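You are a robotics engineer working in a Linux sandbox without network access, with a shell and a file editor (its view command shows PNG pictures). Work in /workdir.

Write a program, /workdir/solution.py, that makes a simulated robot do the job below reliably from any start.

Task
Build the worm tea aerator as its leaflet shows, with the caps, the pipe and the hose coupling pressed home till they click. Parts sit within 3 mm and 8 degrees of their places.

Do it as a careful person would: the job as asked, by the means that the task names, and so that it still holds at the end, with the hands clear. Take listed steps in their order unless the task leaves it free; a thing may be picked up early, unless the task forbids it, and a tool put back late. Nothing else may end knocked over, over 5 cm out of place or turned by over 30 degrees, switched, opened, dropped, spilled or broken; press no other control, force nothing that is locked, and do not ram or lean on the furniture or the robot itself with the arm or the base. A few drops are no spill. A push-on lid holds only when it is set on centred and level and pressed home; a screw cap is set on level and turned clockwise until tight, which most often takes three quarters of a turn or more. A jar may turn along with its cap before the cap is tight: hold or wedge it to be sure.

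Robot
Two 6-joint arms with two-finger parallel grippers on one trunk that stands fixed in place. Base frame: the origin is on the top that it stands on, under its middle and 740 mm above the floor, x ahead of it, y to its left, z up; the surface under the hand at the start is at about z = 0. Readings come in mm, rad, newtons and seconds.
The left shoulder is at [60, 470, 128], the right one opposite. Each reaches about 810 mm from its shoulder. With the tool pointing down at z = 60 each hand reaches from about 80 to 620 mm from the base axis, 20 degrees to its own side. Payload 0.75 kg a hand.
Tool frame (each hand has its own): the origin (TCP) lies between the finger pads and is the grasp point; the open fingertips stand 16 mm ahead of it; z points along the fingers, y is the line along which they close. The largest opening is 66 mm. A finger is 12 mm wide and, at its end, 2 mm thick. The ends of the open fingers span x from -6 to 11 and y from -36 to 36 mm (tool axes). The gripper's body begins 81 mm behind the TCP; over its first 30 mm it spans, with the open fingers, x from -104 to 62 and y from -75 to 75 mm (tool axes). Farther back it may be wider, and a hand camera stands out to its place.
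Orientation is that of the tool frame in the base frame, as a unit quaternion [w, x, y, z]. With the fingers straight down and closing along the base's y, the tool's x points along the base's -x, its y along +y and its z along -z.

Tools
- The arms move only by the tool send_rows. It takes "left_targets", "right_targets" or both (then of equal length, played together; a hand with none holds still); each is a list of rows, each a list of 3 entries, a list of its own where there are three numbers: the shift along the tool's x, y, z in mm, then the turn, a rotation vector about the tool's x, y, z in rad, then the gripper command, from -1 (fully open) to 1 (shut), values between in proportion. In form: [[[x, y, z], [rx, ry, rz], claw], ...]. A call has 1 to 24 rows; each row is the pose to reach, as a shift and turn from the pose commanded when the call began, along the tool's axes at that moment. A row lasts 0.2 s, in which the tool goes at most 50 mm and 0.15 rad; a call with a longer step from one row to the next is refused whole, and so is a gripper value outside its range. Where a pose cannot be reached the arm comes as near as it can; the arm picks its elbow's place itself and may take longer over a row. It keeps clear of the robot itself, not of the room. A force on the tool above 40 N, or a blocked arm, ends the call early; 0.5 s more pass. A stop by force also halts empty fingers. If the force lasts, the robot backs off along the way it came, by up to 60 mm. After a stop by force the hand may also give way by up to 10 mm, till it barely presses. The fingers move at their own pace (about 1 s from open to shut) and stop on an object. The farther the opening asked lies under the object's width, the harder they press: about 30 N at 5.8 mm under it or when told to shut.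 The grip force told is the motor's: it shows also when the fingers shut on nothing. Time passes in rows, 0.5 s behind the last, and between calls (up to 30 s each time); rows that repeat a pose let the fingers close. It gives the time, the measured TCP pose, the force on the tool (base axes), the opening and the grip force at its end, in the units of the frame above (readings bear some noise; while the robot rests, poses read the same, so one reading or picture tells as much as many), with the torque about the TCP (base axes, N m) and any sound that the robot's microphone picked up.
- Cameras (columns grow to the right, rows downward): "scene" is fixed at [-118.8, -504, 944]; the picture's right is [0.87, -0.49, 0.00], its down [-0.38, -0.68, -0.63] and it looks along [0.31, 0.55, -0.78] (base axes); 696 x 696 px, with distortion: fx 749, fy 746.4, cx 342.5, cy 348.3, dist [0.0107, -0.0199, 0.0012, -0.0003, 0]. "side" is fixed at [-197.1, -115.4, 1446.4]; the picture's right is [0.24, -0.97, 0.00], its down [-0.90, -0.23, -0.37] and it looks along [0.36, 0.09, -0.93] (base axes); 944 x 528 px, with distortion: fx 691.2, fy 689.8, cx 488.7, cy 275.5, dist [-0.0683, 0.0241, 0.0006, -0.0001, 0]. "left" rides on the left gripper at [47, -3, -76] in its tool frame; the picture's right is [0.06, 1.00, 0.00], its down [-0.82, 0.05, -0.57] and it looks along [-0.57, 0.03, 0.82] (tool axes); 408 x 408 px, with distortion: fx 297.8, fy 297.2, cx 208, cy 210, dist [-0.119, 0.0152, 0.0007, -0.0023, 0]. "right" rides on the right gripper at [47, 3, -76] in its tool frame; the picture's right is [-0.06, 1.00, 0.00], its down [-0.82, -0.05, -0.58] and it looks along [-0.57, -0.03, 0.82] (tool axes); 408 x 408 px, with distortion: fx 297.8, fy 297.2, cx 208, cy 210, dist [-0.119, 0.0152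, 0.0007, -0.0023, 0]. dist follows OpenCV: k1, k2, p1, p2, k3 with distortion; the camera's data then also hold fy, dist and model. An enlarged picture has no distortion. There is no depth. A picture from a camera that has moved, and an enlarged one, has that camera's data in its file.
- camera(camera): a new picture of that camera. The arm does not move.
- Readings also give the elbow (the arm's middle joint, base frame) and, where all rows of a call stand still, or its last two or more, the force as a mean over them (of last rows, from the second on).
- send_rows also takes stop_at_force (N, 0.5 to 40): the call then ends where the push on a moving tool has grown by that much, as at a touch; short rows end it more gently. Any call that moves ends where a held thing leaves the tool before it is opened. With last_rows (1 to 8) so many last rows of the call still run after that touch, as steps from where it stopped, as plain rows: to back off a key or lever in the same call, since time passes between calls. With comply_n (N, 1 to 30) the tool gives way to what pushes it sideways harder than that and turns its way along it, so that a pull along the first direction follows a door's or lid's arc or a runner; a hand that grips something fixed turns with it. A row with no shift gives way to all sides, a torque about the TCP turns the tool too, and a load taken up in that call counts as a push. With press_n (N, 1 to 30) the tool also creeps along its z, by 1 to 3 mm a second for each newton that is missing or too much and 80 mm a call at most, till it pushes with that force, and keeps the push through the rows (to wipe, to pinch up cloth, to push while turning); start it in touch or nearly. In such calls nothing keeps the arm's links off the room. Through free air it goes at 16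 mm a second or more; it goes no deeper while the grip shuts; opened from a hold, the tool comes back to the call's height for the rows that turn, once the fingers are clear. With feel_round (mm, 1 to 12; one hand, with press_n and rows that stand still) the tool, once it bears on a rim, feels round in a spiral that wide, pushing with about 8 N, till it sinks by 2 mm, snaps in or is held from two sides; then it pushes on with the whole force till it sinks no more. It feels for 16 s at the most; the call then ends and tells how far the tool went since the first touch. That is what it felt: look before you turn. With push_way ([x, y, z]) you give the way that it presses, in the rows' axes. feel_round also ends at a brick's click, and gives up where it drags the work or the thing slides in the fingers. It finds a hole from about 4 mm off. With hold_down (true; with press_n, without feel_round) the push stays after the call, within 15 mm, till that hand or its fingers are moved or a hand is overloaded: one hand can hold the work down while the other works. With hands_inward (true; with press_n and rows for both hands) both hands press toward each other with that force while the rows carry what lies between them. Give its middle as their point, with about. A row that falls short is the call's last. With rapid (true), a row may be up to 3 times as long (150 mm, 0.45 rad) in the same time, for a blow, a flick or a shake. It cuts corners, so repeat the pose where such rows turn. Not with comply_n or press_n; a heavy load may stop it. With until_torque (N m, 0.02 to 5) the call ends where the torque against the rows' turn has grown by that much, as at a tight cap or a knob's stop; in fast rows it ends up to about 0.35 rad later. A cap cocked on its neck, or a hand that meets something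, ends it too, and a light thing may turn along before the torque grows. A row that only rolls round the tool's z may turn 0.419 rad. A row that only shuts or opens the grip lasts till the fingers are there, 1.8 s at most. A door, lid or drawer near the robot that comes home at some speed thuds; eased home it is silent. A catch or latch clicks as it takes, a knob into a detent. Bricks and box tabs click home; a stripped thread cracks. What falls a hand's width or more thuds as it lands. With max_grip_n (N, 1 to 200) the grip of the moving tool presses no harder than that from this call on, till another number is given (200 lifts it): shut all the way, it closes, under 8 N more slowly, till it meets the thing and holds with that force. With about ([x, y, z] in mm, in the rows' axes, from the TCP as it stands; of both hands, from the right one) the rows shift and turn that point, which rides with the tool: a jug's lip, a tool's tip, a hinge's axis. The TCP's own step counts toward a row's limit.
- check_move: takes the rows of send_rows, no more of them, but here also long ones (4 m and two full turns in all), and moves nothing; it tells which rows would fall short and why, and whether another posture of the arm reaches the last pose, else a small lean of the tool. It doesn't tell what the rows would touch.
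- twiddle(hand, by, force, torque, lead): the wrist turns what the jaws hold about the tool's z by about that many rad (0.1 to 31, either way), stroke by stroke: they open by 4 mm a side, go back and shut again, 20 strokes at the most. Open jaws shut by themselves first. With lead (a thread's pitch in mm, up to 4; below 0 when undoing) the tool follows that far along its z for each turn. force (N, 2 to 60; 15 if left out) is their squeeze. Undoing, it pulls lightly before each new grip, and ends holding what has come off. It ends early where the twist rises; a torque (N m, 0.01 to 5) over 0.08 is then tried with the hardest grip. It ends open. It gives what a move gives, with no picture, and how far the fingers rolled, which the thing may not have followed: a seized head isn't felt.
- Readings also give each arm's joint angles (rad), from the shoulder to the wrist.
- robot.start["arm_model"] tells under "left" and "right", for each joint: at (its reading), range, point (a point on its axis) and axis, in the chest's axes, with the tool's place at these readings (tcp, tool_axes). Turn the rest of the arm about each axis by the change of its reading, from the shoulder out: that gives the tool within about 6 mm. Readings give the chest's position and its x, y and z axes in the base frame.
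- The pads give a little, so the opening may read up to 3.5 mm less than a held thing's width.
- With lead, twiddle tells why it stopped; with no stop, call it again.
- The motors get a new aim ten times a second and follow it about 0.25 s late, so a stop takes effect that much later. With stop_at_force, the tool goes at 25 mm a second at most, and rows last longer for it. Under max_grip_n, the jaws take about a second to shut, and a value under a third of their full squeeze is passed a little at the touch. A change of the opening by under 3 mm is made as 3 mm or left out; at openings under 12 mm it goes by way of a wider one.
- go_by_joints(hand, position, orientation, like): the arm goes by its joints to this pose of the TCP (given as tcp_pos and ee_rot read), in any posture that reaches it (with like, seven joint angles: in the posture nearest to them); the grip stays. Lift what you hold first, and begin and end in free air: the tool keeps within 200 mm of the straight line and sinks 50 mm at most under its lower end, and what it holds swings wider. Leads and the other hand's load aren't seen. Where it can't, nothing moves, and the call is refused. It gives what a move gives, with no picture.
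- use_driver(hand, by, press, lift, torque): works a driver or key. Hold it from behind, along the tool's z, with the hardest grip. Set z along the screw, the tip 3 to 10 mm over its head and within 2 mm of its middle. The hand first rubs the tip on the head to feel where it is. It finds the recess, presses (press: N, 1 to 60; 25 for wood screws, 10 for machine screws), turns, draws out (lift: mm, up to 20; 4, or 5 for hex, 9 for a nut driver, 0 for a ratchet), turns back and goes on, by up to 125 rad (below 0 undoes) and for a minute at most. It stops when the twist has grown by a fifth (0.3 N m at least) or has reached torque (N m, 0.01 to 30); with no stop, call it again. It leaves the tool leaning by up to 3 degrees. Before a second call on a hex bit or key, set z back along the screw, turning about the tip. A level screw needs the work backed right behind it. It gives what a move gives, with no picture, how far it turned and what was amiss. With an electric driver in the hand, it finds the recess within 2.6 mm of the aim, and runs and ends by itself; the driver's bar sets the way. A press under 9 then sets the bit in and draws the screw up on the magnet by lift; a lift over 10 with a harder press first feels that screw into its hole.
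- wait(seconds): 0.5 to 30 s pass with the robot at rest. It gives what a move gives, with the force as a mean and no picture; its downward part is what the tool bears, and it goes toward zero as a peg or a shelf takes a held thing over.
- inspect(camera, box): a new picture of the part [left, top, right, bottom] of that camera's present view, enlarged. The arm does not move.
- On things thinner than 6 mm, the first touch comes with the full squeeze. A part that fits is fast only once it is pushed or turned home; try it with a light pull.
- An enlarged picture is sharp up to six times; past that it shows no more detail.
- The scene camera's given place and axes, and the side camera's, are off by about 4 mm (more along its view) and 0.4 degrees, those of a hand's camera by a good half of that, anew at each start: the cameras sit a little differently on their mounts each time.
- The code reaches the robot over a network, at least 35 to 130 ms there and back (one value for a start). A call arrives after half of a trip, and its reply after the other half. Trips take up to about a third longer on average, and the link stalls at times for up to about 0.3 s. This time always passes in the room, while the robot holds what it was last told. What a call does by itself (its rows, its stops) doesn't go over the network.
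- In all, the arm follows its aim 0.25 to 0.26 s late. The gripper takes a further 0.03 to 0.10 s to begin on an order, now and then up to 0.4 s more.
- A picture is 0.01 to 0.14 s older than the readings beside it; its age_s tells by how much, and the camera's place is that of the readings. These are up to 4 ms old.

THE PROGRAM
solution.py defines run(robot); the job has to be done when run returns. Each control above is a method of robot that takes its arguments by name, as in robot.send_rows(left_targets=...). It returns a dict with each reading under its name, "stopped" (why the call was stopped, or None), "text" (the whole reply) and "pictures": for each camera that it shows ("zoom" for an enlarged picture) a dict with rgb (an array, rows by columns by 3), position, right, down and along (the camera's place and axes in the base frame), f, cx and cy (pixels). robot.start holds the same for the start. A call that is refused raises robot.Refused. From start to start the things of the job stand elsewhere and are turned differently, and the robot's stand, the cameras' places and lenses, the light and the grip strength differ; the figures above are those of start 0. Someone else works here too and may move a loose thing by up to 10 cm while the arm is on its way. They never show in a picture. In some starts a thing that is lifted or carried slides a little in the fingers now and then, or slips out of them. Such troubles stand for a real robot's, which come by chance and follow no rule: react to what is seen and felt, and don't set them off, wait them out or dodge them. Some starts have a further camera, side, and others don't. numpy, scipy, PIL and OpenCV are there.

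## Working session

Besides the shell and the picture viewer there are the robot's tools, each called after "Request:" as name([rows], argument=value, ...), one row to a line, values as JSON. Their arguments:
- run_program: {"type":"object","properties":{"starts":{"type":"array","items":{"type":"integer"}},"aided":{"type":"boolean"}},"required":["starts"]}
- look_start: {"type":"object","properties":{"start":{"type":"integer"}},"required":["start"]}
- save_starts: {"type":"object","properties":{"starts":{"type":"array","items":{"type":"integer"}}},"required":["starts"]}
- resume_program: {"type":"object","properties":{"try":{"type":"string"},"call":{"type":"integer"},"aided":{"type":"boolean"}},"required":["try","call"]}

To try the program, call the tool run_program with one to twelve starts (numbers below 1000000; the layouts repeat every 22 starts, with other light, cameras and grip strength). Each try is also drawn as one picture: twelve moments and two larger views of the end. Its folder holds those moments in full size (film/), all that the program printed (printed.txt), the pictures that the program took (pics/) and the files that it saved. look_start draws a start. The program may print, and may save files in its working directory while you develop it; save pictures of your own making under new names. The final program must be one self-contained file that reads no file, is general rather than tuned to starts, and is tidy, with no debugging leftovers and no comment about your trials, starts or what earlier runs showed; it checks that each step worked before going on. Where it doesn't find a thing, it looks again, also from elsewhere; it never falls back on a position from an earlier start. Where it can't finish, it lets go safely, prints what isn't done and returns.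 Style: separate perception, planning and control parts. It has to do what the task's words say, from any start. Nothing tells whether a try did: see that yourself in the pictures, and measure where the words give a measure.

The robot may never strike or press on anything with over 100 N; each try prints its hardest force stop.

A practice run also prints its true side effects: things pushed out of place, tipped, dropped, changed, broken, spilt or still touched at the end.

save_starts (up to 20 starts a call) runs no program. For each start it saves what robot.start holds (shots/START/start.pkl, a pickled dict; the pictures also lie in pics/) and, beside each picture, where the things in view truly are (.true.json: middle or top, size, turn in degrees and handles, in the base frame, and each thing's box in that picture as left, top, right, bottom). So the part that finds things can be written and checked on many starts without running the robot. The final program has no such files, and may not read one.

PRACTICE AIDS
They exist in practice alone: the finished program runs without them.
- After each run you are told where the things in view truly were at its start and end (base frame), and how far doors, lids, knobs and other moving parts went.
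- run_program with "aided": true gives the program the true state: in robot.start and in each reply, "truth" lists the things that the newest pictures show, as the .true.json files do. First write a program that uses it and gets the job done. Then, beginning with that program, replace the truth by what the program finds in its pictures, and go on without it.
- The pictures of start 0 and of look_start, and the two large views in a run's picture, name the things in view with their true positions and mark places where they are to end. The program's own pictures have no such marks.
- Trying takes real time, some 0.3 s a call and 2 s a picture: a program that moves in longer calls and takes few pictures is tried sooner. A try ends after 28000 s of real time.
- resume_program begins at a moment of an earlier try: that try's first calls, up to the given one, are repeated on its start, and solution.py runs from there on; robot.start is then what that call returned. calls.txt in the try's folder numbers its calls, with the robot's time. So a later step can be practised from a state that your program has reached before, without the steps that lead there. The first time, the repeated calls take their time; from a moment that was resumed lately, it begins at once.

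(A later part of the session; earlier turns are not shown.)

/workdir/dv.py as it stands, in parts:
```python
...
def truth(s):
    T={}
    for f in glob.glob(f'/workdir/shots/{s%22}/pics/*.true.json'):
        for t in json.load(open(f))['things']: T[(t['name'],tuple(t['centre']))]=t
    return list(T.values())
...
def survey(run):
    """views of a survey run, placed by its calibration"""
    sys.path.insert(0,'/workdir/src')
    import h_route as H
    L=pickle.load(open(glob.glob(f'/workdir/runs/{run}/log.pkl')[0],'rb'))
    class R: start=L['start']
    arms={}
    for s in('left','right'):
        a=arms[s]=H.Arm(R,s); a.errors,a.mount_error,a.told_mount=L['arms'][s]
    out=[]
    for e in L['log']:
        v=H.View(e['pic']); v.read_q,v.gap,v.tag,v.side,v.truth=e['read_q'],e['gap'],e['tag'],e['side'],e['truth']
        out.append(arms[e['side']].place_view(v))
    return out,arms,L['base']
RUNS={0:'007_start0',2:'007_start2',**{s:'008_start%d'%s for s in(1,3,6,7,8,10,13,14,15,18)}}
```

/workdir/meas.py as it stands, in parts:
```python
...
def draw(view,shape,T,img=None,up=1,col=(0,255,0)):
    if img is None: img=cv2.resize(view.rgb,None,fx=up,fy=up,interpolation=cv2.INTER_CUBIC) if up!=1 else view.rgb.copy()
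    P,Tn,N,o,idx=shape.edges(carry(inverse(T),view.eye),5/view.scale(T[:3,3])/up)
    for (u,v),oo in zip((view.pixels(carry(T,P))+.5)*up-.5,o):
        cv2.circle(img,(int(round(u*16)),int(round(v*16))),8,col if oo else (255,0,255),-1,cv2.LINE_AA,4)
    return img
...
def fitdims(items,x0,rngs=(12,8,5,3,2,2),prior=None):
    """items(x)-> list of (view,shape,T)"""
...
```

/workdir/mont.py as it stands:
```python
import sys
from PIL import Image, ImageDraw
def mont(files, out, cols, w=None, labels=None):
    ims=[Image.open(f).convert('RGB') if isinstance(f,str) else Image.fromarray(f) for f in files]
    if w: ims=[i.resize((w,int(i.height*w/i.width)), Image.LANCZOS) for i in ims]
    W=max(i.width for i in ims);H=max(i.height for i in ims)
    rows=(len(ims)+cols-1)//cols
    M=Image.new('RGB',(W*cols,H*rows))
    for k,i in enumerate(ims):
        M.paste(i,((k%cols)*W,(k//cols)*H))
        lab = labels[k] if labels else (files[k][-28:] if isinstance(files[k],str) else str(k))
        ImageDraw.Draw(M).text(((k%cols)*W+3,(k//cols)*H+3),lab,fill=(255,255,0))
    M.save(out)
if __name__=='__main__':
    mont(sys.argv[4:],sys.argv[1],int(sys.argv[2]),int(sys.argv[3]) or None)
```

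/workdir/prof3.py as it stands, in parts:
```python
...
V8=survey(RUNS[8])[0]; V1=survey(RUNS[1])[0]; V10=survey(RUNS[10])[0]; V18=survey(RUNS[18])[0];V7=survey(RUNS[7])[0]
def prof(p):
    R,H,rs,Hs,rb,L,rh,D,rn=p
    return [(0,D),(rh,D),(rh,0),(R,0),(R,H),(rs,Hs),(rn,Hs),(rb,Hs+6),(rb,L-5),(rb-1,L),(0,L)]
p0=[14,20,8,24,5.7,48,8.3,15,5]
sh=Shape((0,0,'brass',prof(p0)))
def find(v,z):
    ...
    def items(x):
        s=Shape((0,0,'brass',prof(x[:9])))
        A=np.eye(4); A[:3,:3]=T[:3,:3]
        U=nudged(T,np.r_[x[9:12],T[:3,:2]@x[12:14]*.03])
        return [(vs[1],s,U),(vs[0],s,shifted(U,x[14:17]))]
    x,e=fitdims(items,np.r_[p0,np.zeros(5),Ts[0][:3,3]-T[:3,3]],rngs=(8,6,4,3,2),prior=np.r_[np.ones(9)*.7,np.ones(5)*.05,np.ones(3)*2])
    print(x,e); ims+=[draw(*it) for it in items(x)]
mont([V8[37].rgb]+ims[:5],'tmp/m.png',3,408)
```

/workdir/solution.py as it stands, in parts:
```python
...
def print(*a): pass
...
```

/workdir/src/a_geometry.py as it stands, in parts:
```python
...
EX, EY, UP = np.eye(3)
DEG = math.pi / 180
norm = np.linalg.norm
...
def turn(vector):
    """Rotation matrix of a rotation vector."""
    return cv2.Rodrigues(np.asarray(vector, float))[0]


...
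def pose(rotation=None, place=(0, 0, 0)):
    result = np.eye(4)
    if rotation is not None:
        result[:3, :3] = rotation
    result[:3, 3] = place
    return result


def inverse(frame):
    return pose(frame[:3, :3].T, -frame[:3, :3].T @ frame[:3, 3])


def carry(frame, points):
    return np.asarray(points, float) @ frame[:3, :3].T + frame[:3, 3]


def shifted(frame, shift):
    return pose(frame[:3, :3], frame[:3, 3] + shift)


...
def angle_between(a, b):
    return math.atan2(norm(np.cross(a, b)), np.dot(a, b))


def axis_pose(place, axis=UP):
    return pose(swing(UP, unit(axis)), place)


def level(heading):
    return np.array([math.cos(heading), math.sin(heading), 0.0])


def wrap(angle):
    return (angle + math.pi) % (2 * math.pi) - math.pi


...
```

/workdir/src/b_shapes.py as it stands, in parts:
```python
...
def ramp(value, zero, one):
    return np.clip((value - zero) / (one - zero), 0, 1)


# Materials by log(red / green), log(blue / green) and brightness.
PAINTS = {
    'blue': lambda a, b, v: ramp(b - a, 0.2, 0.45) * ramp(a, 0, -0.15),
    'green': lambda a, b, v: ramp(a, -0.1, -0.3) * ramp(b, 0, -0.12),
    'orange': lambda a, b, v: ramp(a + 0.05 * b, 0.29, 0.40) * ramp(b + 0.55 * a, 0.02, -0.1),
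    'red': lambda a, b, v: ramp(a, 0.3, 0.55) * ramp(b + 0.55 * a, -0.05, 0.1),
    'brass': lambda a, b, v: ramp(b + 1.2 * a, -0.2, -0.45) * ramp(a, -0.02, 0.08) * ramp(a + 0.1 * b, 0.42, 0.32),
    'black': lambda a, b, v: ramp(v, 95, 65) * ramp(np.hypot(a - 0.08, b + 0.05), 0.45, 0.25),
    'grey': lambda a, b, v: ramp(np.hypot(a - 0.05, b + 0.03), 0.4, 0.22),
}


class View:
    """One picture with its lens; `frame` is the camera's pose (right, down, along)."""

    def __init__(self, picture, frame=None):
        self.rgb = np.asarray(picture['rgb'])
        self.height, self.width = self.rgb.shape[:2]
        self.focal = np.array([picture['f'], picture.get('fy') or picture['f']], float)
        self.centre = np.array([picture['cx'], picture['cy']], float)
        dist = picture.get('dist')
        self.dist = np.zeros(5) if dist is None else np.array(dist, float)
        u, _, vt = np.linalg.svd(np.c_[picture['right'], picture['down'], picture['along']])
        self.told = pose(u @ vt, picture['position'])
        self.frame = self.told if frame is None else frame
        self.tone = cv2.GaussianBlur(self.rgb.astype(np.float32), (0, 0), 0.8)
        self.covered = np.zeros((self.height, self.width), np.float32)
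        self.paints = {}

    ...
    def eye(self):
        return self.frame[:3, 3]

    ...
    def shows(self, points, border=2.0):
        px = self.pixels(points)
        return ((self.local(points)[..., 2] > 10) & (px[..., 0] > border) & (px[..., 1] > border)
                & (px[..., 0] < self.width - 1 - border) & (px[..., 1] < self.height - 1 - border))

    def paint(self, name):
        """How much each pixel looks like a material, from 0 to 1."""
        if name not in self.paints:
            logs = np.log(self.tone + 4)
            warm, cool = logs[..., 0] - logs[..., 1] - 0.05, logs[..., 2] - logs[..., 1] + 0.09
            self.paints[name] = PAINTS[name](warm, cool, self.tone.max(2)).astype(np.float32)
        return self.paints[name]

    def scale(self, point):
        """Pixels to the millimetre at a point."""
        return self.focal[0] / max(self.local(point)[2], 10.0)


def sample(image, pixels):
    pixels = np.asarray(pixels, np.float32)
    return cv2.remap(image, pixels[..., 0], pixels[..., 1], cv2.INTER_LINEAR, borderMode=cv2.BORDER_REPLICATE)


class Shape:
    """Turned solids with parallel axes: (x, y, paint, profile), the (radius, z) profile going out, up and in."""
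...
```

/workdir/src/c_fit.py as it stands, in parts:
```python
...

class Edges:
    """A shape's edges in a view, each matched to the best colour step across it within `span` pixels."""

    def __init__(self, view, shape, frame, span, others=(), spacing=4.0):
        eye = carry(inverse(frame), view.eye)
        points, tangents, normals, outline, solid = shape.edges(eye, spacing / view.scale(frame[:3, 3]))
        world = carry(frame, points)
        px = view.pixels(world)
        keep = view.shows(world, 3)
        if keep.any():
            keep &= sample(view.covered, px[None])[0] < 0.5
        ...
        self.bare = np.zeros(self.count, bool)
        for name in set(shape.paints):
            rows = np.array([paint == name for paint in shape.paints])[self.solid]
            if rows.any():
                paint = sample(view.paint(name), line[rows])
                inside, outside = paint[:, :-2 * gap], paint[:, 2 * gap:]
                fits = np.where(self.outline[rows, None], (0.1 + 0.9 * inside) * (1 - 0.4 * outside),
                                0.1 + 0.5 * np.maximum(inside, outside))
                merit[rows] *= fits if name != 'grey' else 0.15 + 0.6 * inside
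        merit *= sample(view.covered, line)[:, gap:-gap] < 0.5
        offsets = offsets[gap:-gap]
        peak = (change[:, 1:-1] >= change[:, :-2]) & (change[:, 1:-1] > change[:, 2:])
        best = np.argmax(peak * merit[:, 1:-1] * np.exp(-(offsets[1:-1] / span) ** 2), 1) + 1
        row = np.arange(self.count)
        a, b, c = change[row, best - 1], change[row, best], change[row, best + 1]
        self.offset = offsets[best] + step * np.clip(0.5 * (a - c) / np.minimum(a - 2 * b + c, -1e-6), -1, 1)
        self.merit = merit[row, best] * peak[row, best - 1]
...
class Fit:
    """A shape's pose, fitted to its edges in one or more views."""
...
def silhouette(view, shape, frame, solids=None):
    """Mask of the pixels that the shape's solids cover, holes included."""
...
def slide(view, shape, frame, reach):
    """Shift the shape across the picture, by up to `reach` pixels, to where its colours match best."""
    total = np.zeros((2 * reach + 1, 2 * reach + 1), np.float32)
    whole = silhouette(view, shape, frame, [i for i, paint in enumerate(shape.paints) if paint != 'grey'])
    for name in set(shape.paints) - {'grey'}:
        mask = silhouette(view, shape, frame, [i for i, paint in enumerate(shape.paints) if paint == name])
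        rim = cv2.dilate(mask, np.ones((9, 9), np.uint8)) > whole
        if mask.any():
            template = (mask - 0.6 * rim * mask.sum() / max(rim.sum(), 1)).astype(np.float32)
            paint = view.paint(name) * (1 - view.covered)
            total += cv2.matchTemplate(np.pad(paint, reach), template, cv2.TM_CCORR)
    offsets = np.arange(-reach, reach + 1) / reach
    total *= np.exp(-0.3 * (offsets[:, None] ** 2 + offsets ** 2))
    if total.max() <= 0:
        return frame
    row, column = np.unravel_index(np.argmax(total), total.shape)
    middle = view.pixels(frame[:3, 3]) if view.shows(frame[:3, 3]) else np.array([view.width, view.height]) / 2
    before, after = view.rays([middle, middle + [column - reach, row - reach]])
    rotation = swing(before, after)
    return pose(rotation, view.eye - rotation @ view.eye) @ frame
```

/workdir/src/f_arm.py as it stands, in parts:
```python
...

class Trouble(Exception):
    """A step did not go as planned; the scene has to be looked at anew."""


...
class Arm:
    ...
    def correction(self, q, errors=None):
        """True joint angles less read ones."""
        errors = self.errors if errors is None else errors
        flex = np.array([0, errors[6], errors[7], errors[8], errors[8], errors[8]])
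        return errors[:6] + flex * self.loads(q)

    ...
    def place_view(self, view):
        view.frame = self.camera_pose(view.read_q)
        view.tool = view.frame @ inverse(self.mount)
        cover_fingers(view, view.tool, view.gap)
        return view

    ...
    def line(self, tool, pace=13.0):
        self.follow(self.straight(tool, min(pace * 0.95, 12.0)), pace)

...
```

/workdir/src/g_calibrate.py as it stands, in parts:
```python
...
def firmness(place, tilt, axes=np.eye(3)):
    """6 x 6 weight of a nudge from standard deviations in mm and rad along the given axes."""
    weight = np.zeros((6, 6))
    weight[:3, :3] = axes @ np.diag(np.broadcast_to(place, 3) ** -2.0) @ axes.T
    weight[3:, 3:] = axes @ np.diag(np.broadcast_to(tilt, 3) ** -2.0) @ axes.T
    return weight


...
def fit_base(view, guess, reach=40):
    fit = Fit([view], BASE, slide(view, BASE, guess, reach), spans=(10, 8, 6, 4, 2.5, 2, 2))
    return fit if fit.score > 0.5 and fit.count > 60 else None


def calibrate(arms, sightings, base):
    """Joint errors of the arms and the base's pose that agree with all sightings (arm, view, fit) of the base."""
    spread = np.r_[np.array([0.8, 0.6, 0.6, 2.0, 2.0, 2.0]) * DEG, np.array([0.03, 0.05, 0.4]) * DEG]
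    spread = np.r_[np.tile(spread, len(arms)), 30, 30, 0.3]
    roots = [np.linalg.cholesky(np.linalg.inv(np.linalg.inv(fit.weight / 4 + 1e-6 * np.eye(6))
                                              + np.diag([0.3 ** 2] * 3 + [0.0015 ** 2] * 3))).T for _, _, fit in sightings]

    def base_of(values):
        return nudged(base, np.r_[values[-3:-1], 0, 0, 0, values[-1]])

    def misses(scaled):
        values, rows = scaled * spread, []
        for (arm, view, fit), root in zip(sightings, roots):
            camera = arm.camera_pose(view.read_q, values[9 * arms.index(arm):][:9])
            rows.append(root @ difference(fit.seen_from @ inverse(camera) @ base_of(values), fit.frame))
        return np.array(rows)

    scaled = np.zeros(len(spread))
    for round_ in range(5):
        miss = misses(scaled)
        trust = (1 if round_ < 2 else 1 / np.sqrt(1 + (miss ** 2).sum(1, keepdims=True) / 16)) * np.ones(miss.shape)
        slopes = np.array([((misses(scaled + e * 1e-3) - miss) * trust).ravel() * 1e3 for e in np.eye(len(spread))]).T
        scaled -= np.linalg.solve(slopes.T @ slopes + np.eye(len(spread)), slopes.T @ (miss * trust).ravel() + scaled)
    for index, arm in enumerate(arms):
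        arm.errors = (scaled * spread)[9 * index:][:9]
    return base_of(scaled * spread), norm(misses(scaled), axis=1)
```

View /workdir/tmp/m.png

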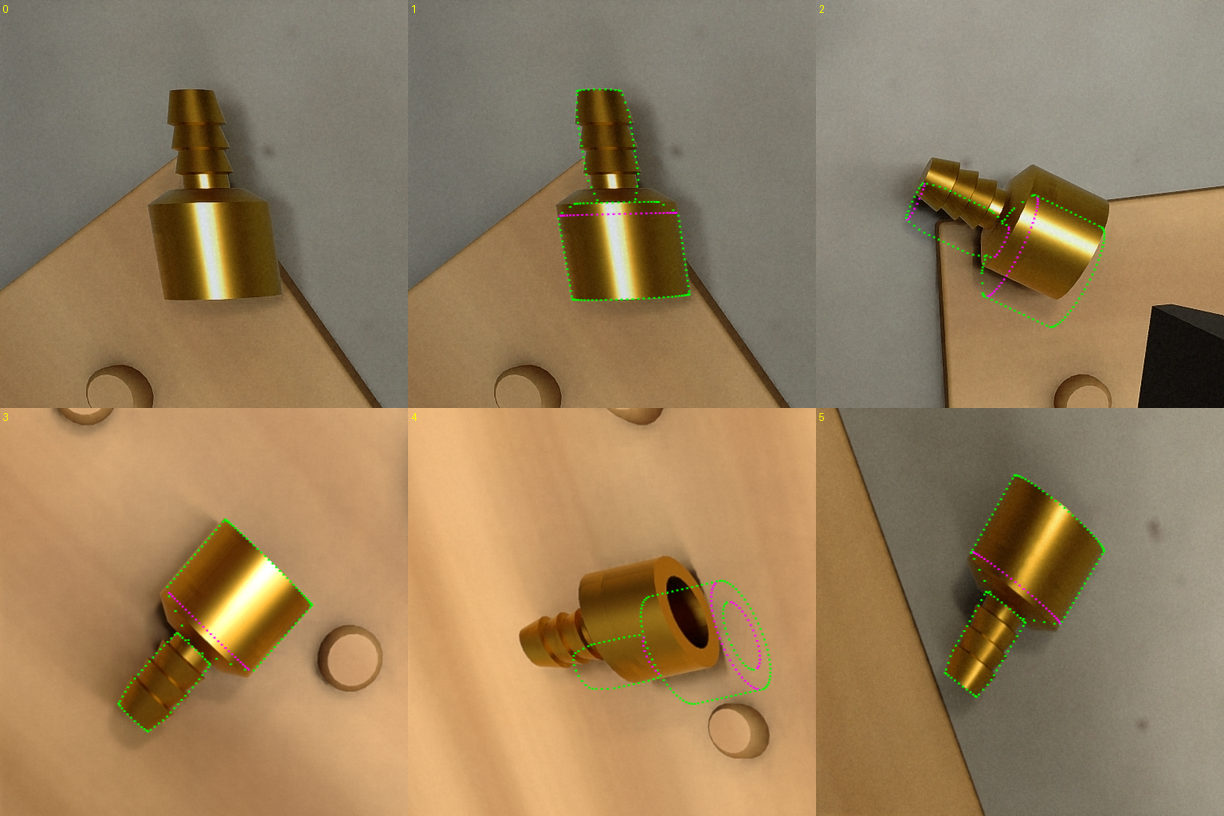

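```bash
cd /workdir; python - <<'E'
s=open('src/g_calibrate.py').read()
s=s.replace("np.array([0.03, 0.05, 0.4]) * DEG]","np.array([0.03, 0.03, 0.15]) * DEG]")
s=s.replace("[0.8, 0.6, 0.6, 2.0, 2.0, 2.0]","[0.8, 0.5, 0.5, 1.8, 1.8, 1.8]")
open('src/g_calibrate.py','w').write(s)
s=open('src/f_arm.py').read()
s=s.replace("flex = np.array([0, errors[6], errors[7], errors[8], errors[8], errors[8]])","flex = np.r_[0, errors[6:8], np.full(3, WRIST_FLEX + errors[8])]")
s=s.replace("class Trouble(","WRIST_FLEX = 0.5 * DEG  # for each N m\n\n\nclass Trouble(",1)
open('src/f_arm.py','w').write(s)
s=open('dv.py').read()
s=s.replace("    return out,arms,L['base']","""    c=f'/workdir/runs/{run}/recal.pkl'
    if not os.path.exists(c):
        sg=[(arms[v.side],v,H.fit_base(v,H.shifted(L['base'],[0,0,-4.5]),20)) for v in out if v.tag in('base','find')]
        base,miss=H.calibrate(list(arms.values()),[g for g in sg if g[2]],L['base'])
        pickle.dump((base,{s:a.errors for s,a in arms.items()}),open(c,'wb'))
    base,E=pickle.load(open(c,'rb'))
    for s in E: arms[s].errors=E[s]
    for v in out: arms[v.side].place_view(v)
    return out,arms,base""")
open('dv.py','w').write(s)
s=open('prof3.py').read()
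a=s.index('def prof'); b=s.index('sh=Shape')
s=s[:a]+'''def prof(p):
    R,H,Hs,rn,rb,L,rh,b0,db=p
    return [(0,14),(rh,14),(rh,0),(R,0),(R,H),(rn,Hs),(rn,b0),(rb,b0),(rn,b0+db),(rb,b0+db),(rn,b0+2*db),(rb,b0+2*db),(rn,L),(0,L)]
p0=[13,20,23.2,4.6,5.9,44.3,8.3,26.2,5.3]
'''+s[b:]
s=s.replace("np.ones(3)*2]","np.ones(3)*4]").replace("Ts[0][:3,3]-T[:3,3]]","0,0,0]").replace("print(x,e)","print(x,e,items(x)[0][2][:3,3])").replace("(8,6,4,3,2)","(12,8,6,4,3,2)")
open('prof3.py','w').write(s)
E
python prof3.py
```

```text
0.6594989479860236 [ 236.63 -382.12   23.03] [-0.46 -0.89 -0.  ]
[12.98 20.19 23.26  4.61  6.03 43.31  8.3  26.58  5.02  0.47 -0.18 -1.56 -0.07  0.06  0.73  0.12  0.54] 0.1869377817880087 [ 237.1  -382.3    21.47]
0.5894638724079988 [ 295.75 -280.27   23.01] [ 0.98 -0.18  0.  ]
[13.12 20.27 23.44  4.61  6.21 43.53  8.47 26.79  5.1  -0.24  0.33 -4.97  0.26  0.27  2.5   0.36 -0.04] 0.1437231465175841 [ 295.51 -279.94   18.04]
0.6637206992776044 [ 130.51 -256.66   13.23] [ 0.83  0.56 -0.01]
[12.97 20.05 22.91  4.62  6.07 42.95  8.31 26.5   5.03  0.11  0.06  0.23  0.09 -0.2   0.87 -0.03  0.9 ] 0.1382689669827616 [ 130.62 -256.59   13.46]
0.5608205898914176 [ 271.   -442.64   14.97] [ 0.5  -0.87 -0.01]
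[12.88 20.46 23.13  4.66  6.19 45.22  7.87 27.52  5.43 -0.52  0.47  0.93  2.26  1.6   0.15 -1.72 -2.01] 0.29783314823033824 [ 270.48 -442.17   15.9 ]
```

View /workdir/tmp/m.png

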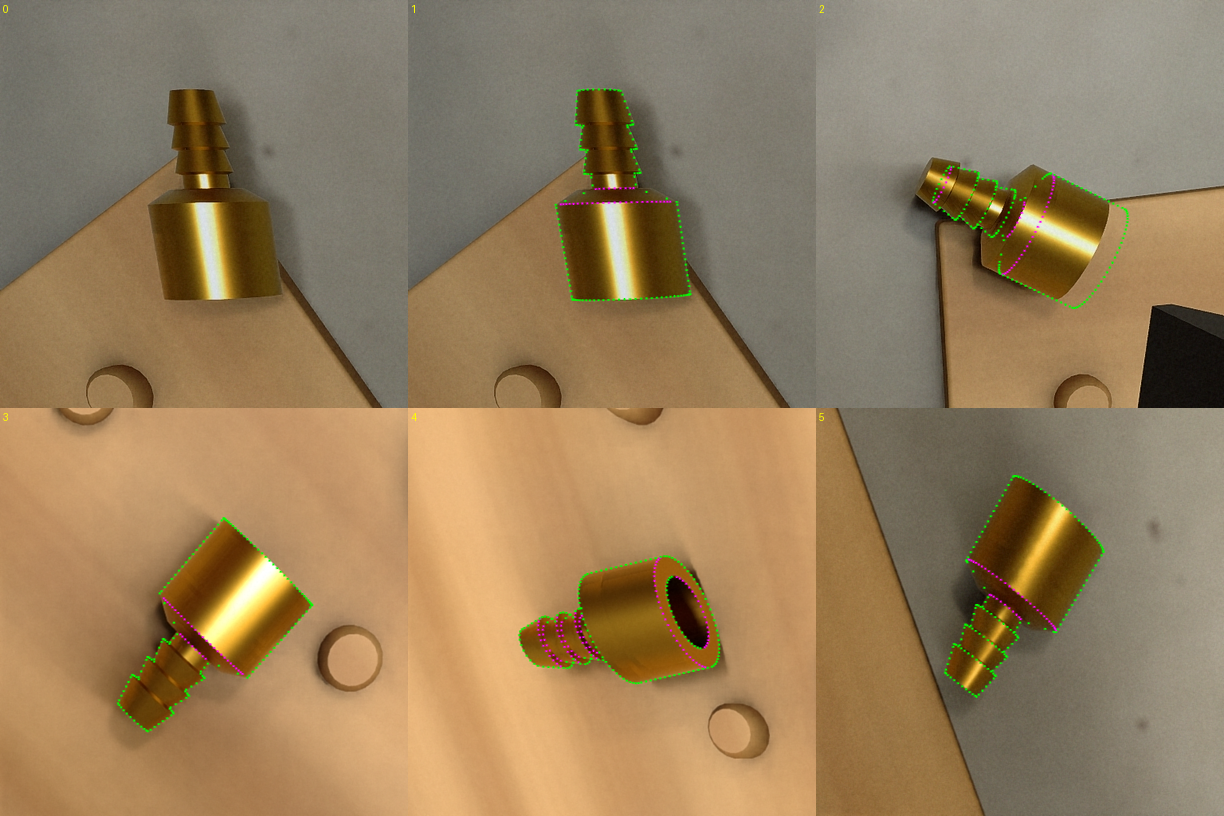

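```bash
cd /workdir; python - <<'E'
s=open('src/b_shapes.py').read()
s=s.replace("""    def __init__(self, picture, frame=None):
        self.rgb""","""    def __init__(self, picture, bench_colour=None):
        self.rgb""")
s=s.replace("""        self.frame = self.told if frame is None else frame
        self.tone = cv2.GaussianBlur(self.rgb.astype(np.float32), (0, 0), 0.8)
""","""        self.frame = self.told
        self.bench_colour = usual_grey(self.rgb) if bench_colour is None else bench_colour
        self.tone = cv2.GaussianBlur((self.rgb * (135 / self.bench_colour)).astype(np.float32), (0, 0), 0.8)
""")
s=s.replace("logs[..., 0] - logs[..., 1] - 0.05, logs[..., 2] - logs[..., 1] + 0.09","logs[..., 0] - logs[..., 1], logs[..., 2] - logs[..., 1]")
s=s.replace('''class View:
    """One picture with its lens; `frame` is the camera's pose (right, down, along)."""
''','''def usual_grey(rgb):
    """The colour that most greyish pixels have: the bench top's, as this camera renders it."""
    pixels = rgb[::4, ::4].reshape(-1, 3).astype(float)
    grey = pixels[(np.ptp(np.log(pixels + 4), axis=1) < 0.3) & (pixels.max(1) > 70)]
    return np.median(grey, axis=0) if len(grey) > 50 else np.array([138.0, 132.0, 121.0])


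class View:
    """One picture, balanced on the bench's grey, with its lens; `frame` is the camera's pose (right, down, along)."""
''')
open('src/b_shapes.py','w').write(s)
s=open('dv.py').read()
s=s.replace("    out=[]\n","    out=[]; W={s:np.median([H.usual_grey(e['pic']['rgb']) for e in L['log'] if e['side']==s and e['tag'] in('find','survey')],axis=0) for s in arms}\n")
s=s.replace("H.View(e['pic'])","H.View(e['pic'],W[e['side']])")
open('dv.py','w').write(s)
E
cat > src/d_parts.py <<'E'
from c_fit import *  # DEV

# ======================================================================================
# The kit: each part's frame has its origin in the middle and z up as it is built in
# ======================================================================================


def ring(inner, outer, height):
    return [(inner, 0), (outer, 0), (outer, height), (inner, height)]


class Kind:
    """A kind of part. `band` is the stretch of its side that the fingers may hold: radius, lowest and highest z."""

    def __init__(self, name, paint, profile, band, either_way=False):
        profile = np.array(profile, float)
        self.name, self.paint, self.either_way = name, paint, either_way
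        self.radius, self.half = profile[:, 0].max(), profile[:, 1].max() / 2
        self.profile = profile - [0, self.half]
        self.shape = Shape((0, 0, paint, self.profile))
        self.grip_radius, self.grip_low, self.grip_high = np.array(band) - [0, self.half, self.half]
        self.size = math.hypot(self.radius, self.half)

    def depth(self, axis):
        """How far the part reaches below its middle when its z points along the axis."""
        return np.max(self.profile[:, 0] * math.hypot(axis[0], axis[1]) - self.profile[:, 1] * axis[2])


GASKET = Kind('gasket', 'black', ring(5.6, 16, 12), (16, 0, 12), either_way=True)
STONE = Kind('stone', 'blue', ring(5.55, 14.5, 45), (14.5, 0, 45), either_way=True)
CAP = Kind('cap', 'orange', [(0, 10), (5.35, 10), (5.35, 0), (12, 0), (12, 14.8), (9.4, 17), (0, 17)], (12, 0, 14.8))
PIPE = Kind('pipe', 'white', [(0, 0), (6.5, 0), (8, 2.5), (8, 162.5), (6.5, 165), (0, 165)], (8, 30, 160), either_way=True)
COLLAR = Kind('collar', 'red', ring(8.7, 15, 22), (15, 0, 22), either_way=True)
BASKET = Kind('basket', 'steel', [(8.7, 0), (28, 0), (28, 80), (24.4, 80), (24.4, 3), (11.7, 3), (11.7, 80), (8.7, 80)],
              (28, 0, 80))
LID = Kind('lid', 'green', [(8.7, 0), (28.5, 0), (28.5, 5), (15, 5), (15, 20), (8.7, 20)], (15, 5, 20))
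COUPLING = Kind('coupling', 'brass', [(0, 14), (8.35, 14), (8.35, 0), (13, 0), (13, 20), (4.6, 23), (4.6, 26.5),
                                      (6.05, 26.5), (4.6, 31.5), (6.05, 31.5), (4.6, 36.5), (6.05, 36.5), (4.6, 43), (0, 43)],
                (13, 0, 20))
KINDS = (GASKET, STONE, CAP, PIPE, COLLAR, BASKET, LID, COUPLING)

DECK, POST_TOP, SOCKET_TOP = 26.5, 93.5, 44.5
POSTS = [70.7 * level(k * math.pi / 2) for k in range(4)]
BASE = Shape(*[(x, y, 'brass', [(0, DECK), (5, DECK), (5, POST_TOP - 2.75), (3.5, POST_TOP), (0, POST_TOP)])
               for x, y, _ in POSTS],
             (0, 0, 'grey', [(8.35, DECK), (16, DECK), (16, SOCKET_TOP), (8.35, SOCKET_TOP)]))
E
sed -i "s/    'grey': lambda a, b, v: .*/    'grey': lambda a, b, v: ramp(np.hypot(a, b), 0.4, 0.22),\n    'white': lambda a, b, v: ramp(np.hypot(a, b), 0.4, 0.22),\n    'steel': lambda a, b, v: ramp(np.hypot(a, b), 0.6, 0.3),/" src/b_shapes.py
cat > tmp/col2.py <<'E'
import sys; sys.path.insert(0,'/workdir')
from meas import *
NM={'rubber gasket':GASKET,'air stone':STONE,'stone cap':CAP,'air pipe':PIPE,'spacer collar':COLLAR,'mesh basket':BASKET,'basket lid':LID}
D={}
def add(k,v,m):
    t=v.tone[m>0][::7]; L=np.log(t+4); D.setdefault(k,[]).append(np.c_[L[:,0]-L[:,1],L[:,2]-L[:,1],t.max(1)])
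pipes=[]
for s,r in RUNS.items():
    V,arms,base=survey(r); T={tuple(t['centre']):t for t in truth(s)}
    for v in V:
        if isinstance(v.tag,tuple) and v.tag[0] in NM:
            k=NM[v.tag[0]]; t=T.get(v.tag[1])
            if t is None or t['tilt']>2: continue
            F=axis_pose(v.tag[1])
            if k not in(PIPE,BASKET): F=slide(v,k.shape,F,60)
            f=Fit([v],k.shape,F,spans=(20,14,10,6,4,3))
            if k is PIPE: pipes.append(draw(v,k.shape,f.frame))
            if f.score>.45 or k is PIPE: add(k.name,v,cv2.erode(silhouette(v,k.shape,f.frame),np.ones((7,7)))*(1-v.covered))
        if v.tag=='base':
            f=fit_base(v,base,10) if 0 else Fit([v],BASE,base,spans=(8,5,3))
            add('post',v,cv2.erode(silhouette(v,BASE,f.frame,[0,1,2,3]),np.ones((5,5)))*(1-v.covered))
        if v.tag=='survey':
            for nm,c,z in(('wood',base[:3,3]+[-16,275,9],9),('wood',base[:3,3]+[-17,-270,9],9),('table',np.array([130,150,0]),0),('table',np.array([130,-150,0]),0)):
                P=c+np.random.uniform(-60,60,(300,3))*[1,1,0]; P=P[v.shows(P)]; m=np.zeros((408,408)); px=v.pixels(P).astype(int); m[px[:,1],px[:,0]]=1
                add(nm,v,m*(1-v.covered))
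import matplotlib
E
sed -i 's/^import matplotlib$//' tmp/col2.py; cat >> tmp/col2.py <<'E'
img=np.full((600,700,3),255,np.uint8); C=dict(gasket=(0,0,0),stone=(0,80,255),cap=(255,120,0),pipe=(255,0,255),collar=(220,0,0),basket=(0,200,200),lid=(0,170,0),post=(190,190,0),wood=(120,70,20),table=(130,130,130))
for x in np.arange(-1.5,2.1,.5): cv2.line(img,(int(300+x*200),0),(int(300+x*200),600),(220,220,220))
for y in np.arange(-2,1.1,.5): cv2.line(img,(0,int(160-y*200)),(700,int(160-y*200)),(220,220,220))
for k in('basket','pipe','gasket','stone','cap','collar','lid','post','wood','table'):
    d=np.concatenate(D[k]); print(k,len(d),*[np.percentile(d[:,i],[2,10,50,90,98]) for i in range(3)])
    for a,b,_ in d[np.random.choice(len(d),2500)]: cv2.circle(img,(int(300+a*200),int(160-b*200)),0,C[k],-1)
mont([img],'tmp/m2.png',1); mont(pipes[:8],'tmp/m.png',4,330)
E
python tmp/col2.py
```

```text
basket 83143 [-0.04 -0.01  0.06  0.2   0.29] [-0.46 -0.34 -0.09  0.04  0.06] [ 18.63  51.88 104.14 174.71 269.25]
pipe 17678 [-0.    0.01  0.05  0.15  0.29] [-0.45 -0.19 -0.04 -0.    0.01] [ 90.49 109.9  140.26 183.04 211.3 ]
gasket 113857 [-0.02  0.02  0.05  0.13  0.31] [-0.36 -0.14 -0.02  0.01  0.02] [ 7.21 16.64 50.36 62.7  93.42]
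stone 125987 [-0.55 -0.45 -0.36 -0.31 -0.25] [0.17 0.22 0.29 0.35 0.54] [ 28.23  52.45  98.48 180.26 197.45]
cap 72500 [0.42 0.47 0.56 0.68 0.8 ] [-1.58 -1.44 -0.75 -0.41 -0.37] [ 84.56 106.14 190.2  219.   232.53]
collar 51336 [0.19 0.37 0.89 1.14 1.32] [-0.72 -0.59 -0.21 -0.05 -0.02] [ 41.49  61.36 137.25 197.45 209.48]
lid 38743 [-0.82 -0.56 -0.46 -0.3   0.2 ] [-0.94 -0.54 -0.35 -0.28 -0.26] [ 38.06  78.16 134.91 156.64 168.33]
post 114314 [0.19 0.23 0.3  0.39 0.45] [-1.93 -1.7  -1.34 -0.85 -0.56] [ 53.59  66.95  87.15 107.46 174.2 ]
wood 5215 [-0.3   0.18  0.21  0.24  0.29] [-0.46 -0.38 -0.33 -0.28  0.19] [ 63.67 128.29 169.76 192.18 206.67]
table 5057 [-0.03 -0.02 -0.01  0.01  0.04] [-0.06 -0.02 -0.    0.02  0.03] [112.42 126.66 146.46 162.5  175.71]
```

View /workdir/tmp/m2.png

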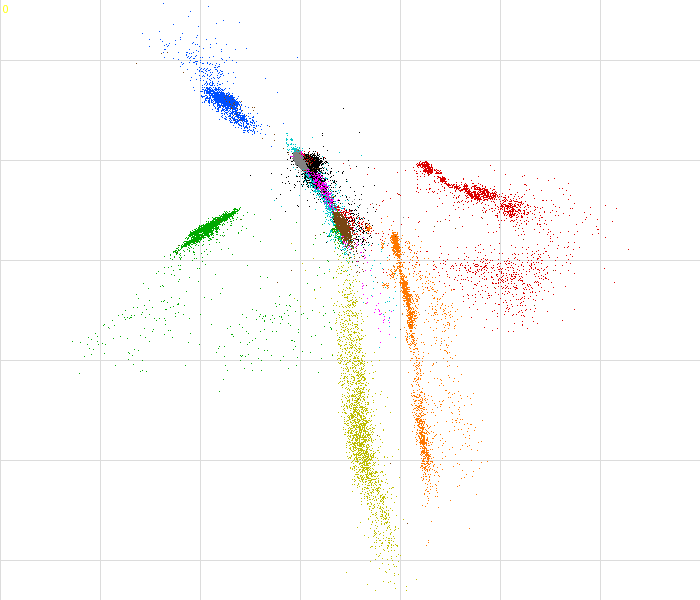

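View /workdir/tmp/m.png

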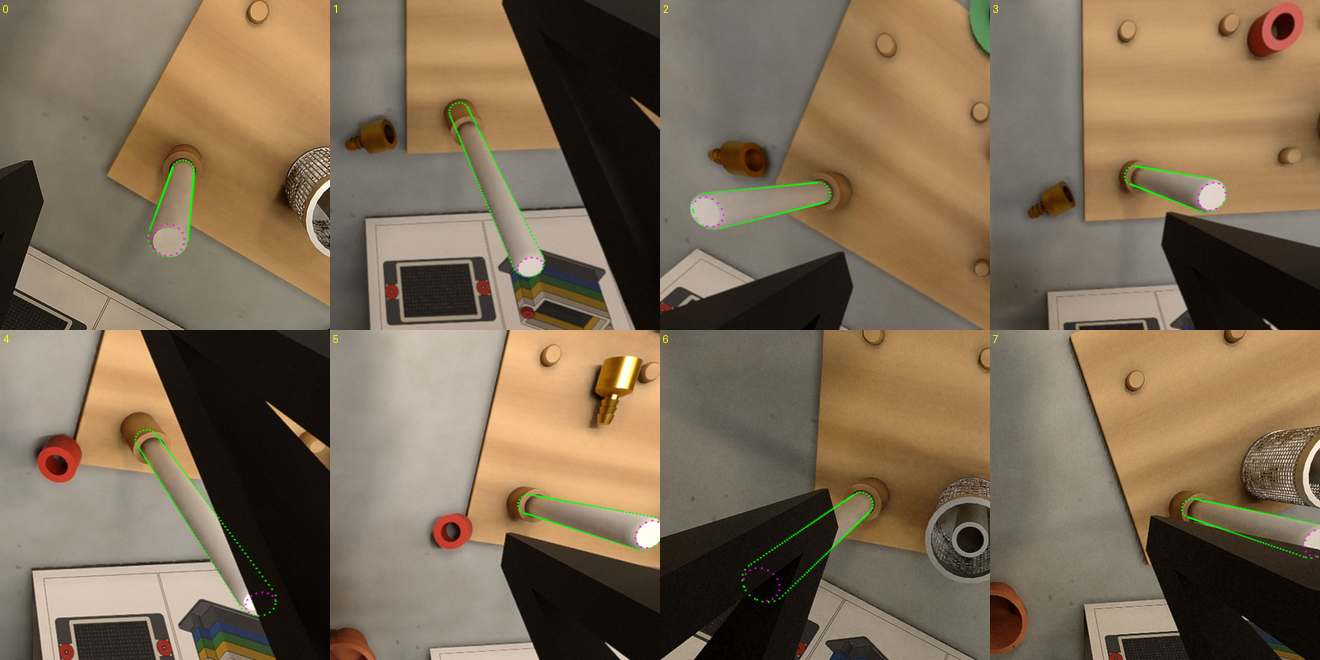

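```bash
cd /workdir; python - <<'E'
s=open('src/b_shapes.py').read()
a=s.index("PAINTS = {"); b=s.index("}\n",a)+2
s=s[:a]+'''PAINTS = {
    'blue': lambda a, b, v: ramp(b - a, 0.2, 0.42) * ramp(a, 0, -0.15),
    'green': lambda a, b, v: ramp(a, -0.1, -0.25) * ramp(b, -0.05, -0.17),
    'orange': lambda a, b, v: ramp(a + 0.08 * b, 0.27, 0.37) * ramp(b + 0.55 * a, 0.05, -0.05),
    'red': lambda a, b, v: ramp(a, 0.3, 0.5) * ramp(b + 0.6 * a, -0.08, 0.08),
    'brass': lambda a, b, v: ramp(b + 1.2 * a, -0.15, -0.35) * ramp(a, 0.02, 0.1) * ramp(a + 0.1 * b, 0.6, 0.45),
    'black': lambda a, b, v: ramp(v, 105, 75) * ramp(np.hypot(a - 0.08, b + 0.05), 0.45, 0.25),
    'grey': lambda a, b, v: ramp(np.hypot(a, b), 0.3, 0.15) * ramp(v, 30, 50),
    'white': lambda a, b, v: ramp(np.hypot(a, b), 0.45, 0.28) * ramp(v, 50, 75),
    'steel': lambda a, b, v: ramp(np.hypot(a, b), 0.8, 0.5) * ramp(v, 25, 45),
    'wood': lambda a, b, v: ramp(np.hypot(a - 0.23, (b + 0.38) * 0.6), 0.2, 0.12) * ramp(v, 45, 70),
}
'''+s[b:]
open('src/b_shapes.py','w').write(s)
s=open('src/c_fit.py').read()
s=s.replace("merit[rows] *= fits if name != 'grey' else 0.15 + 0.6 * inside","merit[rows] *= 0.15 + 0.6 * inside if name in NEUTRAL else fits")
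s=s.replace("if paint != 'grey'])","if paint not in NEUTRAL])").replace("set(shape.paints) - {'grey'}","set(shape.paints) - NEUTRAL")
s=s.replace("\n\nclass Edges:","\nNEUTRAL = {'grey', 'white', 'steel'}\n\n\nclass Edges:",1)
open('src/c_fit.py','w').write(s)
E
cat > src/i_furniture.py <<'E'
from h_route import *  # DEV

BOARD_TOP = 9.0


class Slab:
    """A flat box with its origin in the middle of its underside; fits like a Shape."""
    paints = ['wood']

    def __init__(self, half_x, half_y):
        self.half = np.array([half_x, half_y, 0.0])

    def edges(self, eye, spacing):
        found = []
        for out in (EX, EY, -EX, -EY):
            along = np.cross(UP, out)
            length = abs(along @ self.half) - 3
            foot = out * self.half + along * np.linspace(-length, length, min(int(length / spacing), 50) + 2)[:, None]
            facing = (eye - out * self.half) @ out > 0.15 * eye[2]
            for z, outline in ((0, True), (BOARD_TOP, False)) if facing else ((BOARD_TOP, True),):
                found.append(np.c_[foot + UP * z, np.tile(np.r_[along, out, outline], (len(foot), 1))])
        found = np.concatenate(found)
        return found[:, :3], found[:, 3:6], found[:, 6:9], found[:, 9] > 0, np.zeros(len(found), int)


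class Plan:
    """A grid over the bench, as seen from above."""

    def __init__(self, step=2.0, x=(40, 680), y=(-680, 680)):
        self.step = step
        self.x, self.y = np.meshgrid(np.arange(*x, step), np.arange(*y, step), indexing='ij')

    def points(self, z):
        return np.stack([self.x, self.y, np.full(self.x.shape, float(z))], -1)

    def place(self, row, column):
        return np.array([self.x[0, 0] + row * self.step, self.y[0, 0] + column * self.step, 0.0])

    def mosaic(self, views, layer, z):
        """Mean of a picture layer over the views that show each cell, near and steep views counting most."""
        points, total, weight = self.points(z), 0.0, 1e-6
        for view in views:
            px = view.pixels(points)
            steep = ((view.eye[2] - z) / norm(points - view.eye, axis=-1)) ** 6
            share = view.shows(points) * (sample(view.covered, px) < 0.5) * steep
            total, weight = total + share * sample(layer(view), px), weight + share
        return total / weight, weight > 0.03


def wooden_patches(views):
    """Level poses of the board-sized patches of wood, x across the board's short side."""
    plan = Plan()
    wood = plan.mosaic(views, lambda view: view.paint('wood'), BOARD_TOP)[0] > 0.5
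    wood = cv2.morphologyEx(wood.astype(np.uint8), cv2.MORPH_OPEN, np.ones((5, 5), np.uint8))
    found = []
    for contour in cv2.findContours(wood, cv2.RETR_EXTERNAL, cv2.CHAIN_APPROX_SIMPLE)[0]:
        (column, row), (width, height), angle = cv2.minAreaRect(contour)
        if 150 < min(width, height) * plan.step and max(width, height) * plan.step < 290:
            heading = -angle * DEG + (math.pi / 2 if width < height else 0)
            found.append(pose(turn(UP * wrap(2 * heading) / 2), plan.place(row, column)))
    return found
E
cat > tmp/brd.py <<'E'
import sys; sys.path.insert(0,'/workdir')
from meas import *
from i_furniture import *
import time
M={0:[],1:[]}
for s,r in RUNS.items():
    V,arms,base=survey(r); S=[v for v in V if v.tag in('survey','find')]
    t=time.time(); B=sorted(wooden_patches(S),key=lambda T:-T[1,3]); t=time.time()-t
    for j,T in enumerate(B):
        vs=[v for v in S if v.side==('left','right')[j]]
        best=max(((Fit(vs,Slab(hx,hy),T,spans=(6,4,2.5,2),belief=(T,firmness([10,10,1],[.003,.003,.1]))),hx,hy) for hx in(96,97.5,99) for hy in ((117.5,119,120.5),(114.5,116,117.5))[j]),key=lambda f:f[0].score)
        T2=best[0].frame
        print(s,j,round(t,2),T2[:3,3]-base[:3,3],round(math.atan2(T2[1,0],T2[0,0])/DEG,1),round(best[0].score,2),best[1:],T2[:3,3]-T[:3,3])
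        x,y=np.meshgrid(np.arange(110,-110,-.5),np.arange(130,-130,-.5),indexing='ij')
        P=carry(T2,np.stack([x,y,0*x+(17,20)[j]],-1)); tot=0;w=1e-6
        for v in vs:
            px=v.pixels(P); sh=(v.shows(P)*(sample(v.covered,px)<.5)*((v.eye[2]-9)/norm(P-v.eye,axis=-1))**30)[...,None]; tot=tot+sh*sample(v.tone,px); w=w+sh
        M[j].append(tot/w)
out=[]
for j in M:
    m=np.median(M[j],0); g=m.mean(2); g=np.clip(128+4*(g-cv2.GaussianBlur(g,(0,0),12)),0,255).astype(np.uint8); g=np.dstack([g]*3)
    for k in range(-100,101,20):
        cv2.line(g,(260-2*k,0),(260-2*k,8),(255,0,0)); cv2.line(g,(0,220-2*k),(8,220-2*k),(255,0,0))
    out.append(g)
pickle.dump(M,open('tmp/boards.pkl','wb'))
mont(out,'tmp/m.png',2)
E
python tmp/brd.py
```

```text
0 0 0.75 [-13.08 279.57   1.95] 0.4 0.85 (99, 119) [-0.29  0.3   1.95]
0 1 0.75 [ -13.6  -254.21    0.41] 0.8 0.65 (99, 117.5) [0.53 2.14 0.41]
2 0 0.66 [-10.07 281.41   1.57] 0.0 0.73 (99, 120.5) [-0.07  0.08  1.57]
2 1 0.66 [  -1.65 -275.43    1.09] -0.5 0.57 (99, 117.5) [ 0.34 -0.76  1.09]
1 0 0.65 [-10.25 279.81   0.76] 0.0 0.79 (99, 119) [-0.48  0.07  0.76]
1 1 0.65 [ -18.44 -271.55    0.51] -11.8 0.54 (99, 114.5) [-0.27 -3.04  0.51]
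3 0 0.66 [-10.25 279.95   1.31] -0.2 0.84 (99, 119) [0.31 0.16 1.31]
3 1 0.66 [  -0.86 -300.27    0.12] 20.3 0.53 (99, 116) [ 2.   -3.13  0.12]
6 0 0.61 [-13.14 279.75   1.12] 0.4 0.74 (99, 119) [-0.23 -0.83  1.12]
6 1 0.61 [  -9.67 -298.02    0.83] 10.7 0.61 (99, 117.5) [0.35 0.21 0.83]
7 0 0.65 [-13.38 280.25   0.9 ] 0.7 0.85 (99, 119) [0.04 0.05 0.9 ]
7 1 0.65 [  -5.95 -276.28    0.06] 0.8 0.6 (99, 116) [0.58 4.8  0.06]
8 0 0.62 [-11.11 281.08   0.38] 0.4 0.73 (99, 120.5) [ 0.51 -0.4   0.38]
8 1 0.62 [  -1.29 -259.63   -1.24] 3.2 0.47 (99, 114.5) [ 1.63 -5.66 -1.24]
10 0 0.63 [-12.17 279.9    1.55] 0.7 0.64 (99, 119) [-0.26 -0.91  1.55]
10 1 0.63 [  -3.85 -306.77    0.44] -0.8 0.61 (99, 116) [ 0.44 -2.94  0.44]
13 0 0.65 [ -8.82 279.73  -0.01] -0.2 0.78 (99, 119) [ 0.55 -0.83 -0.01]
13 1 0.65 [  -4.6  -314.71    1.09] 85.4 0.3 (99, 114.5) [-6.06  0.18  1.09]
14 0 0.66 [-10.21 279.9    0.14] -0.2 0.75 (99, 119) [ 1.46 -1.18  0.14]
14 1 0.66 [  -8.26 -260.19    1.32] 0.5 0.6 (99, 116) [0.84 3.39 1.32]
15 0 0.59 [ -6.54 280.3    1.91] -0.7 0.81 (99, 119) [-0.45 -0.09  1.91]
15 1 0.59 [ -34.23 -285.98    0.55] 9.8 0.44 (99, 116) [-0.04  2.65  0.55]
18 0 0.65 [ -6.7  279.44   1.13] -0.8 0.67 (99, 119) [-0.54 -0.23  1.13]
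18 1 0.65 [ -44.56 -305.76    1.5 ] -8.7 0.59 (99, 117.5) [0.06 1.04 1.5 ]
```

View /workdir/tmp/m.png

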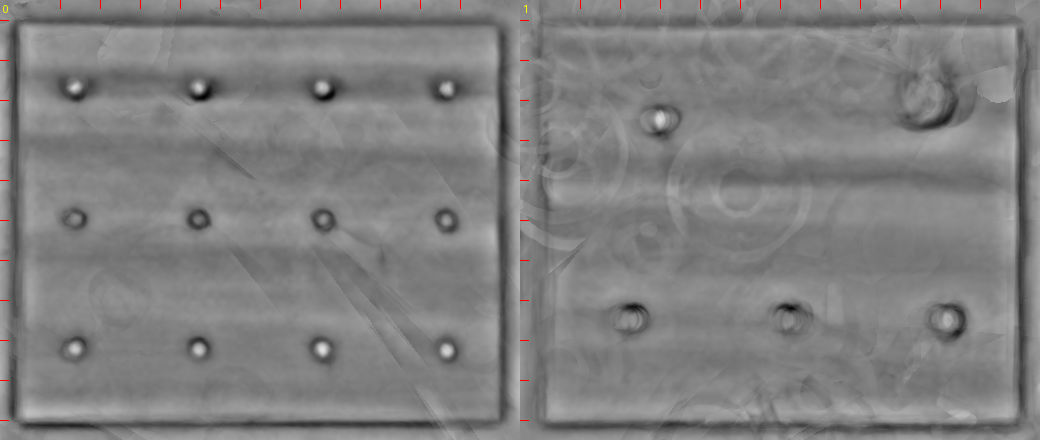

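```bash
cd /workdir; cat > tmp/brd2.py <<'E'
import sys; sys.path.insert(0,'/workdir')
from meas import *
from i_furniture import *
def peg(x,y,r,h): return (x,y,'wood',[(0,9),(r,9),(r,9+h),(0,9+h)])
D={0:[],1:[]}
for s,r in RUNS.items():
    V,arms,base=survey(r); S=[v for v in V if v.tag in('survey','find')]
    B=sorted(wooden_patches(S),key=lambda T:-T[1,3])
    for j,T in enumerate(B):
        vs=[v for v in S if v.side==('left','right')[j]]
        f=max((Fit(vs,Slab(100,120),U,spans=(8,6,4,2.5,2),belief=(U,firmness([10,10,1],[.003,.003,.1]))) for U in (T,T@pose(turn(UP*math.pi/2)))),key=lambda f:f.score)
        T=f.frame
        if T[0,0]<0: T=T@pose(turn(UP*math.pi))
        print(s,j,round(f.score,2),end=' | ')
        for v in V:
            if v.side==('left','right')[j] and isinstance(v.tag,tuple): D[j].append((v,T))
print()
def meas(j,x,y,r,h,prof=None,p0=None):
    R=[];ims=[]
    for v,T in D[j]:
        c=carry(T,[x,y,9])
        if v.shows(c,45) and v.shows(c+UP*h,45) and sample(v.covered,v.pixels(c)[None,None])[0,0]<.5 and v.scale(c)>2 and angle_between(v.eye-c,UP)>.25:
            pf=prof or (lambda p:[(0,0),(p[0],0),(p[0],p[1]),(0,p[1])]); p=p0 or [r,h]
            sh=Shape((0,0,'wood',pf(p))); F=axis_pose(c)
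            f=Fit([v],sh,F,spans=(14,10,6,4),belief=(F,firmness([5,5,.3],.002)))
            it=lambda q:[(v,Shape((0,0,'wood',pf(q[2:]))),shifted(f.frame,[q[0],q[1],0]))]
            try: q,e=fitdims(it,np.r_[0,0,p],rngs=(8,5,3,2),prior=np.ones(2+len(p))*.1)
            except Exception: continue
            if e<.35: R.append(np.r_[carry(inverse(T),it(q)[0][2][:3,3])[:2],q[2:]]); 
            if len(R)>=8: break
    print(j,x,y,len(R),np.median(R,0) if R else None, np.std(R,0) if R else None)
for x,h in((-65,7),(0,7),(65,16)):
    for y in(-93,31,93): meas(0,x,y,4.5,h)
for x,y in((-50,80),(-50,0),(-50,-80),(50,60)): meas(1,x,y,6.5,10)
meas(1,60,-75,14,30,lambda p:ring(p[2],p[0],p[1]),[14,28,9])
E
python tmp/brd2.py
```

```text
0 0 0.68 | 0 1 0.66 | 2 0 0.7 | 2 1 0.58 | 1 0 0.72 | 1 1 0.62 | 3 0 0.76 | 3 1 0.6 | 6 0 0.68 | 6 1 0.57 | 7 0 0.67 | 7 1 0.68 | 8 0 0.68 | 8 1 0.48 | 10 0 0.65 | 10 1 0.66 | 13 0 0.76 | 13 1 0.47 | 14 0 0.67 | 14 1 0.6 | 15 0 0.66 | 15 1 0.6 | 18 0 0.6 | 18 1 0.67 | 
0 -65 -93 4 [-64.05 -93.35   4.58   6.19] [1.36 1.21 0.49 1.8 ]
0 -65 31 2 [-64.62  30.83   4.31   5.57] [1.22 0.07 0.2  0.83]
0 -65 93 0 None None
0 0 -93 6 [  0.12 -93.7    4.5    6.85] [1.09 0.73 0.46 1.4 ]
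0 0 31 3 [ 2.11 30.99  4.49  4.77] [0.51 1.27 0.35 2.27]
0 0 93 2 [-0.04 92.51  4.41  5.75] [2.51 0.02 0.14 1.55]
0 65 -93 4 [ 66.72 -92.4    4.57  13.7 ] [0.77 1.35 0.32 1.68]
0 65 31 3 [66.6  30.14  4.16 14.62] [1.5  0.82 0.27 0.92]
0 65 93 5 [66.42 91.99  4.58 14.36] [1.19 1.16 0.04 1.43]
1 -50 80 3 [-50.32  78.73   6.53   8.14] [0.81 1.22 0.31 0.52]
1 -50 0 5 [-50.03  -2.33   5.91  13.9 ] [1.33 1.5  0.48 3.57]
1 -50 -80 6 [-50.49 -81.6    6.86   8.56] [2.1  1.2  0.5  3.21]
1 50 60 3 [51.67 60.02  6.64  9.86] [0.58 1.6  0.53 1.29]
1 60 -75 5 [ 60.55 -74.43  13.56  31.11   9.15] [0.8  0.69 0.05 0.15 0.04]
```

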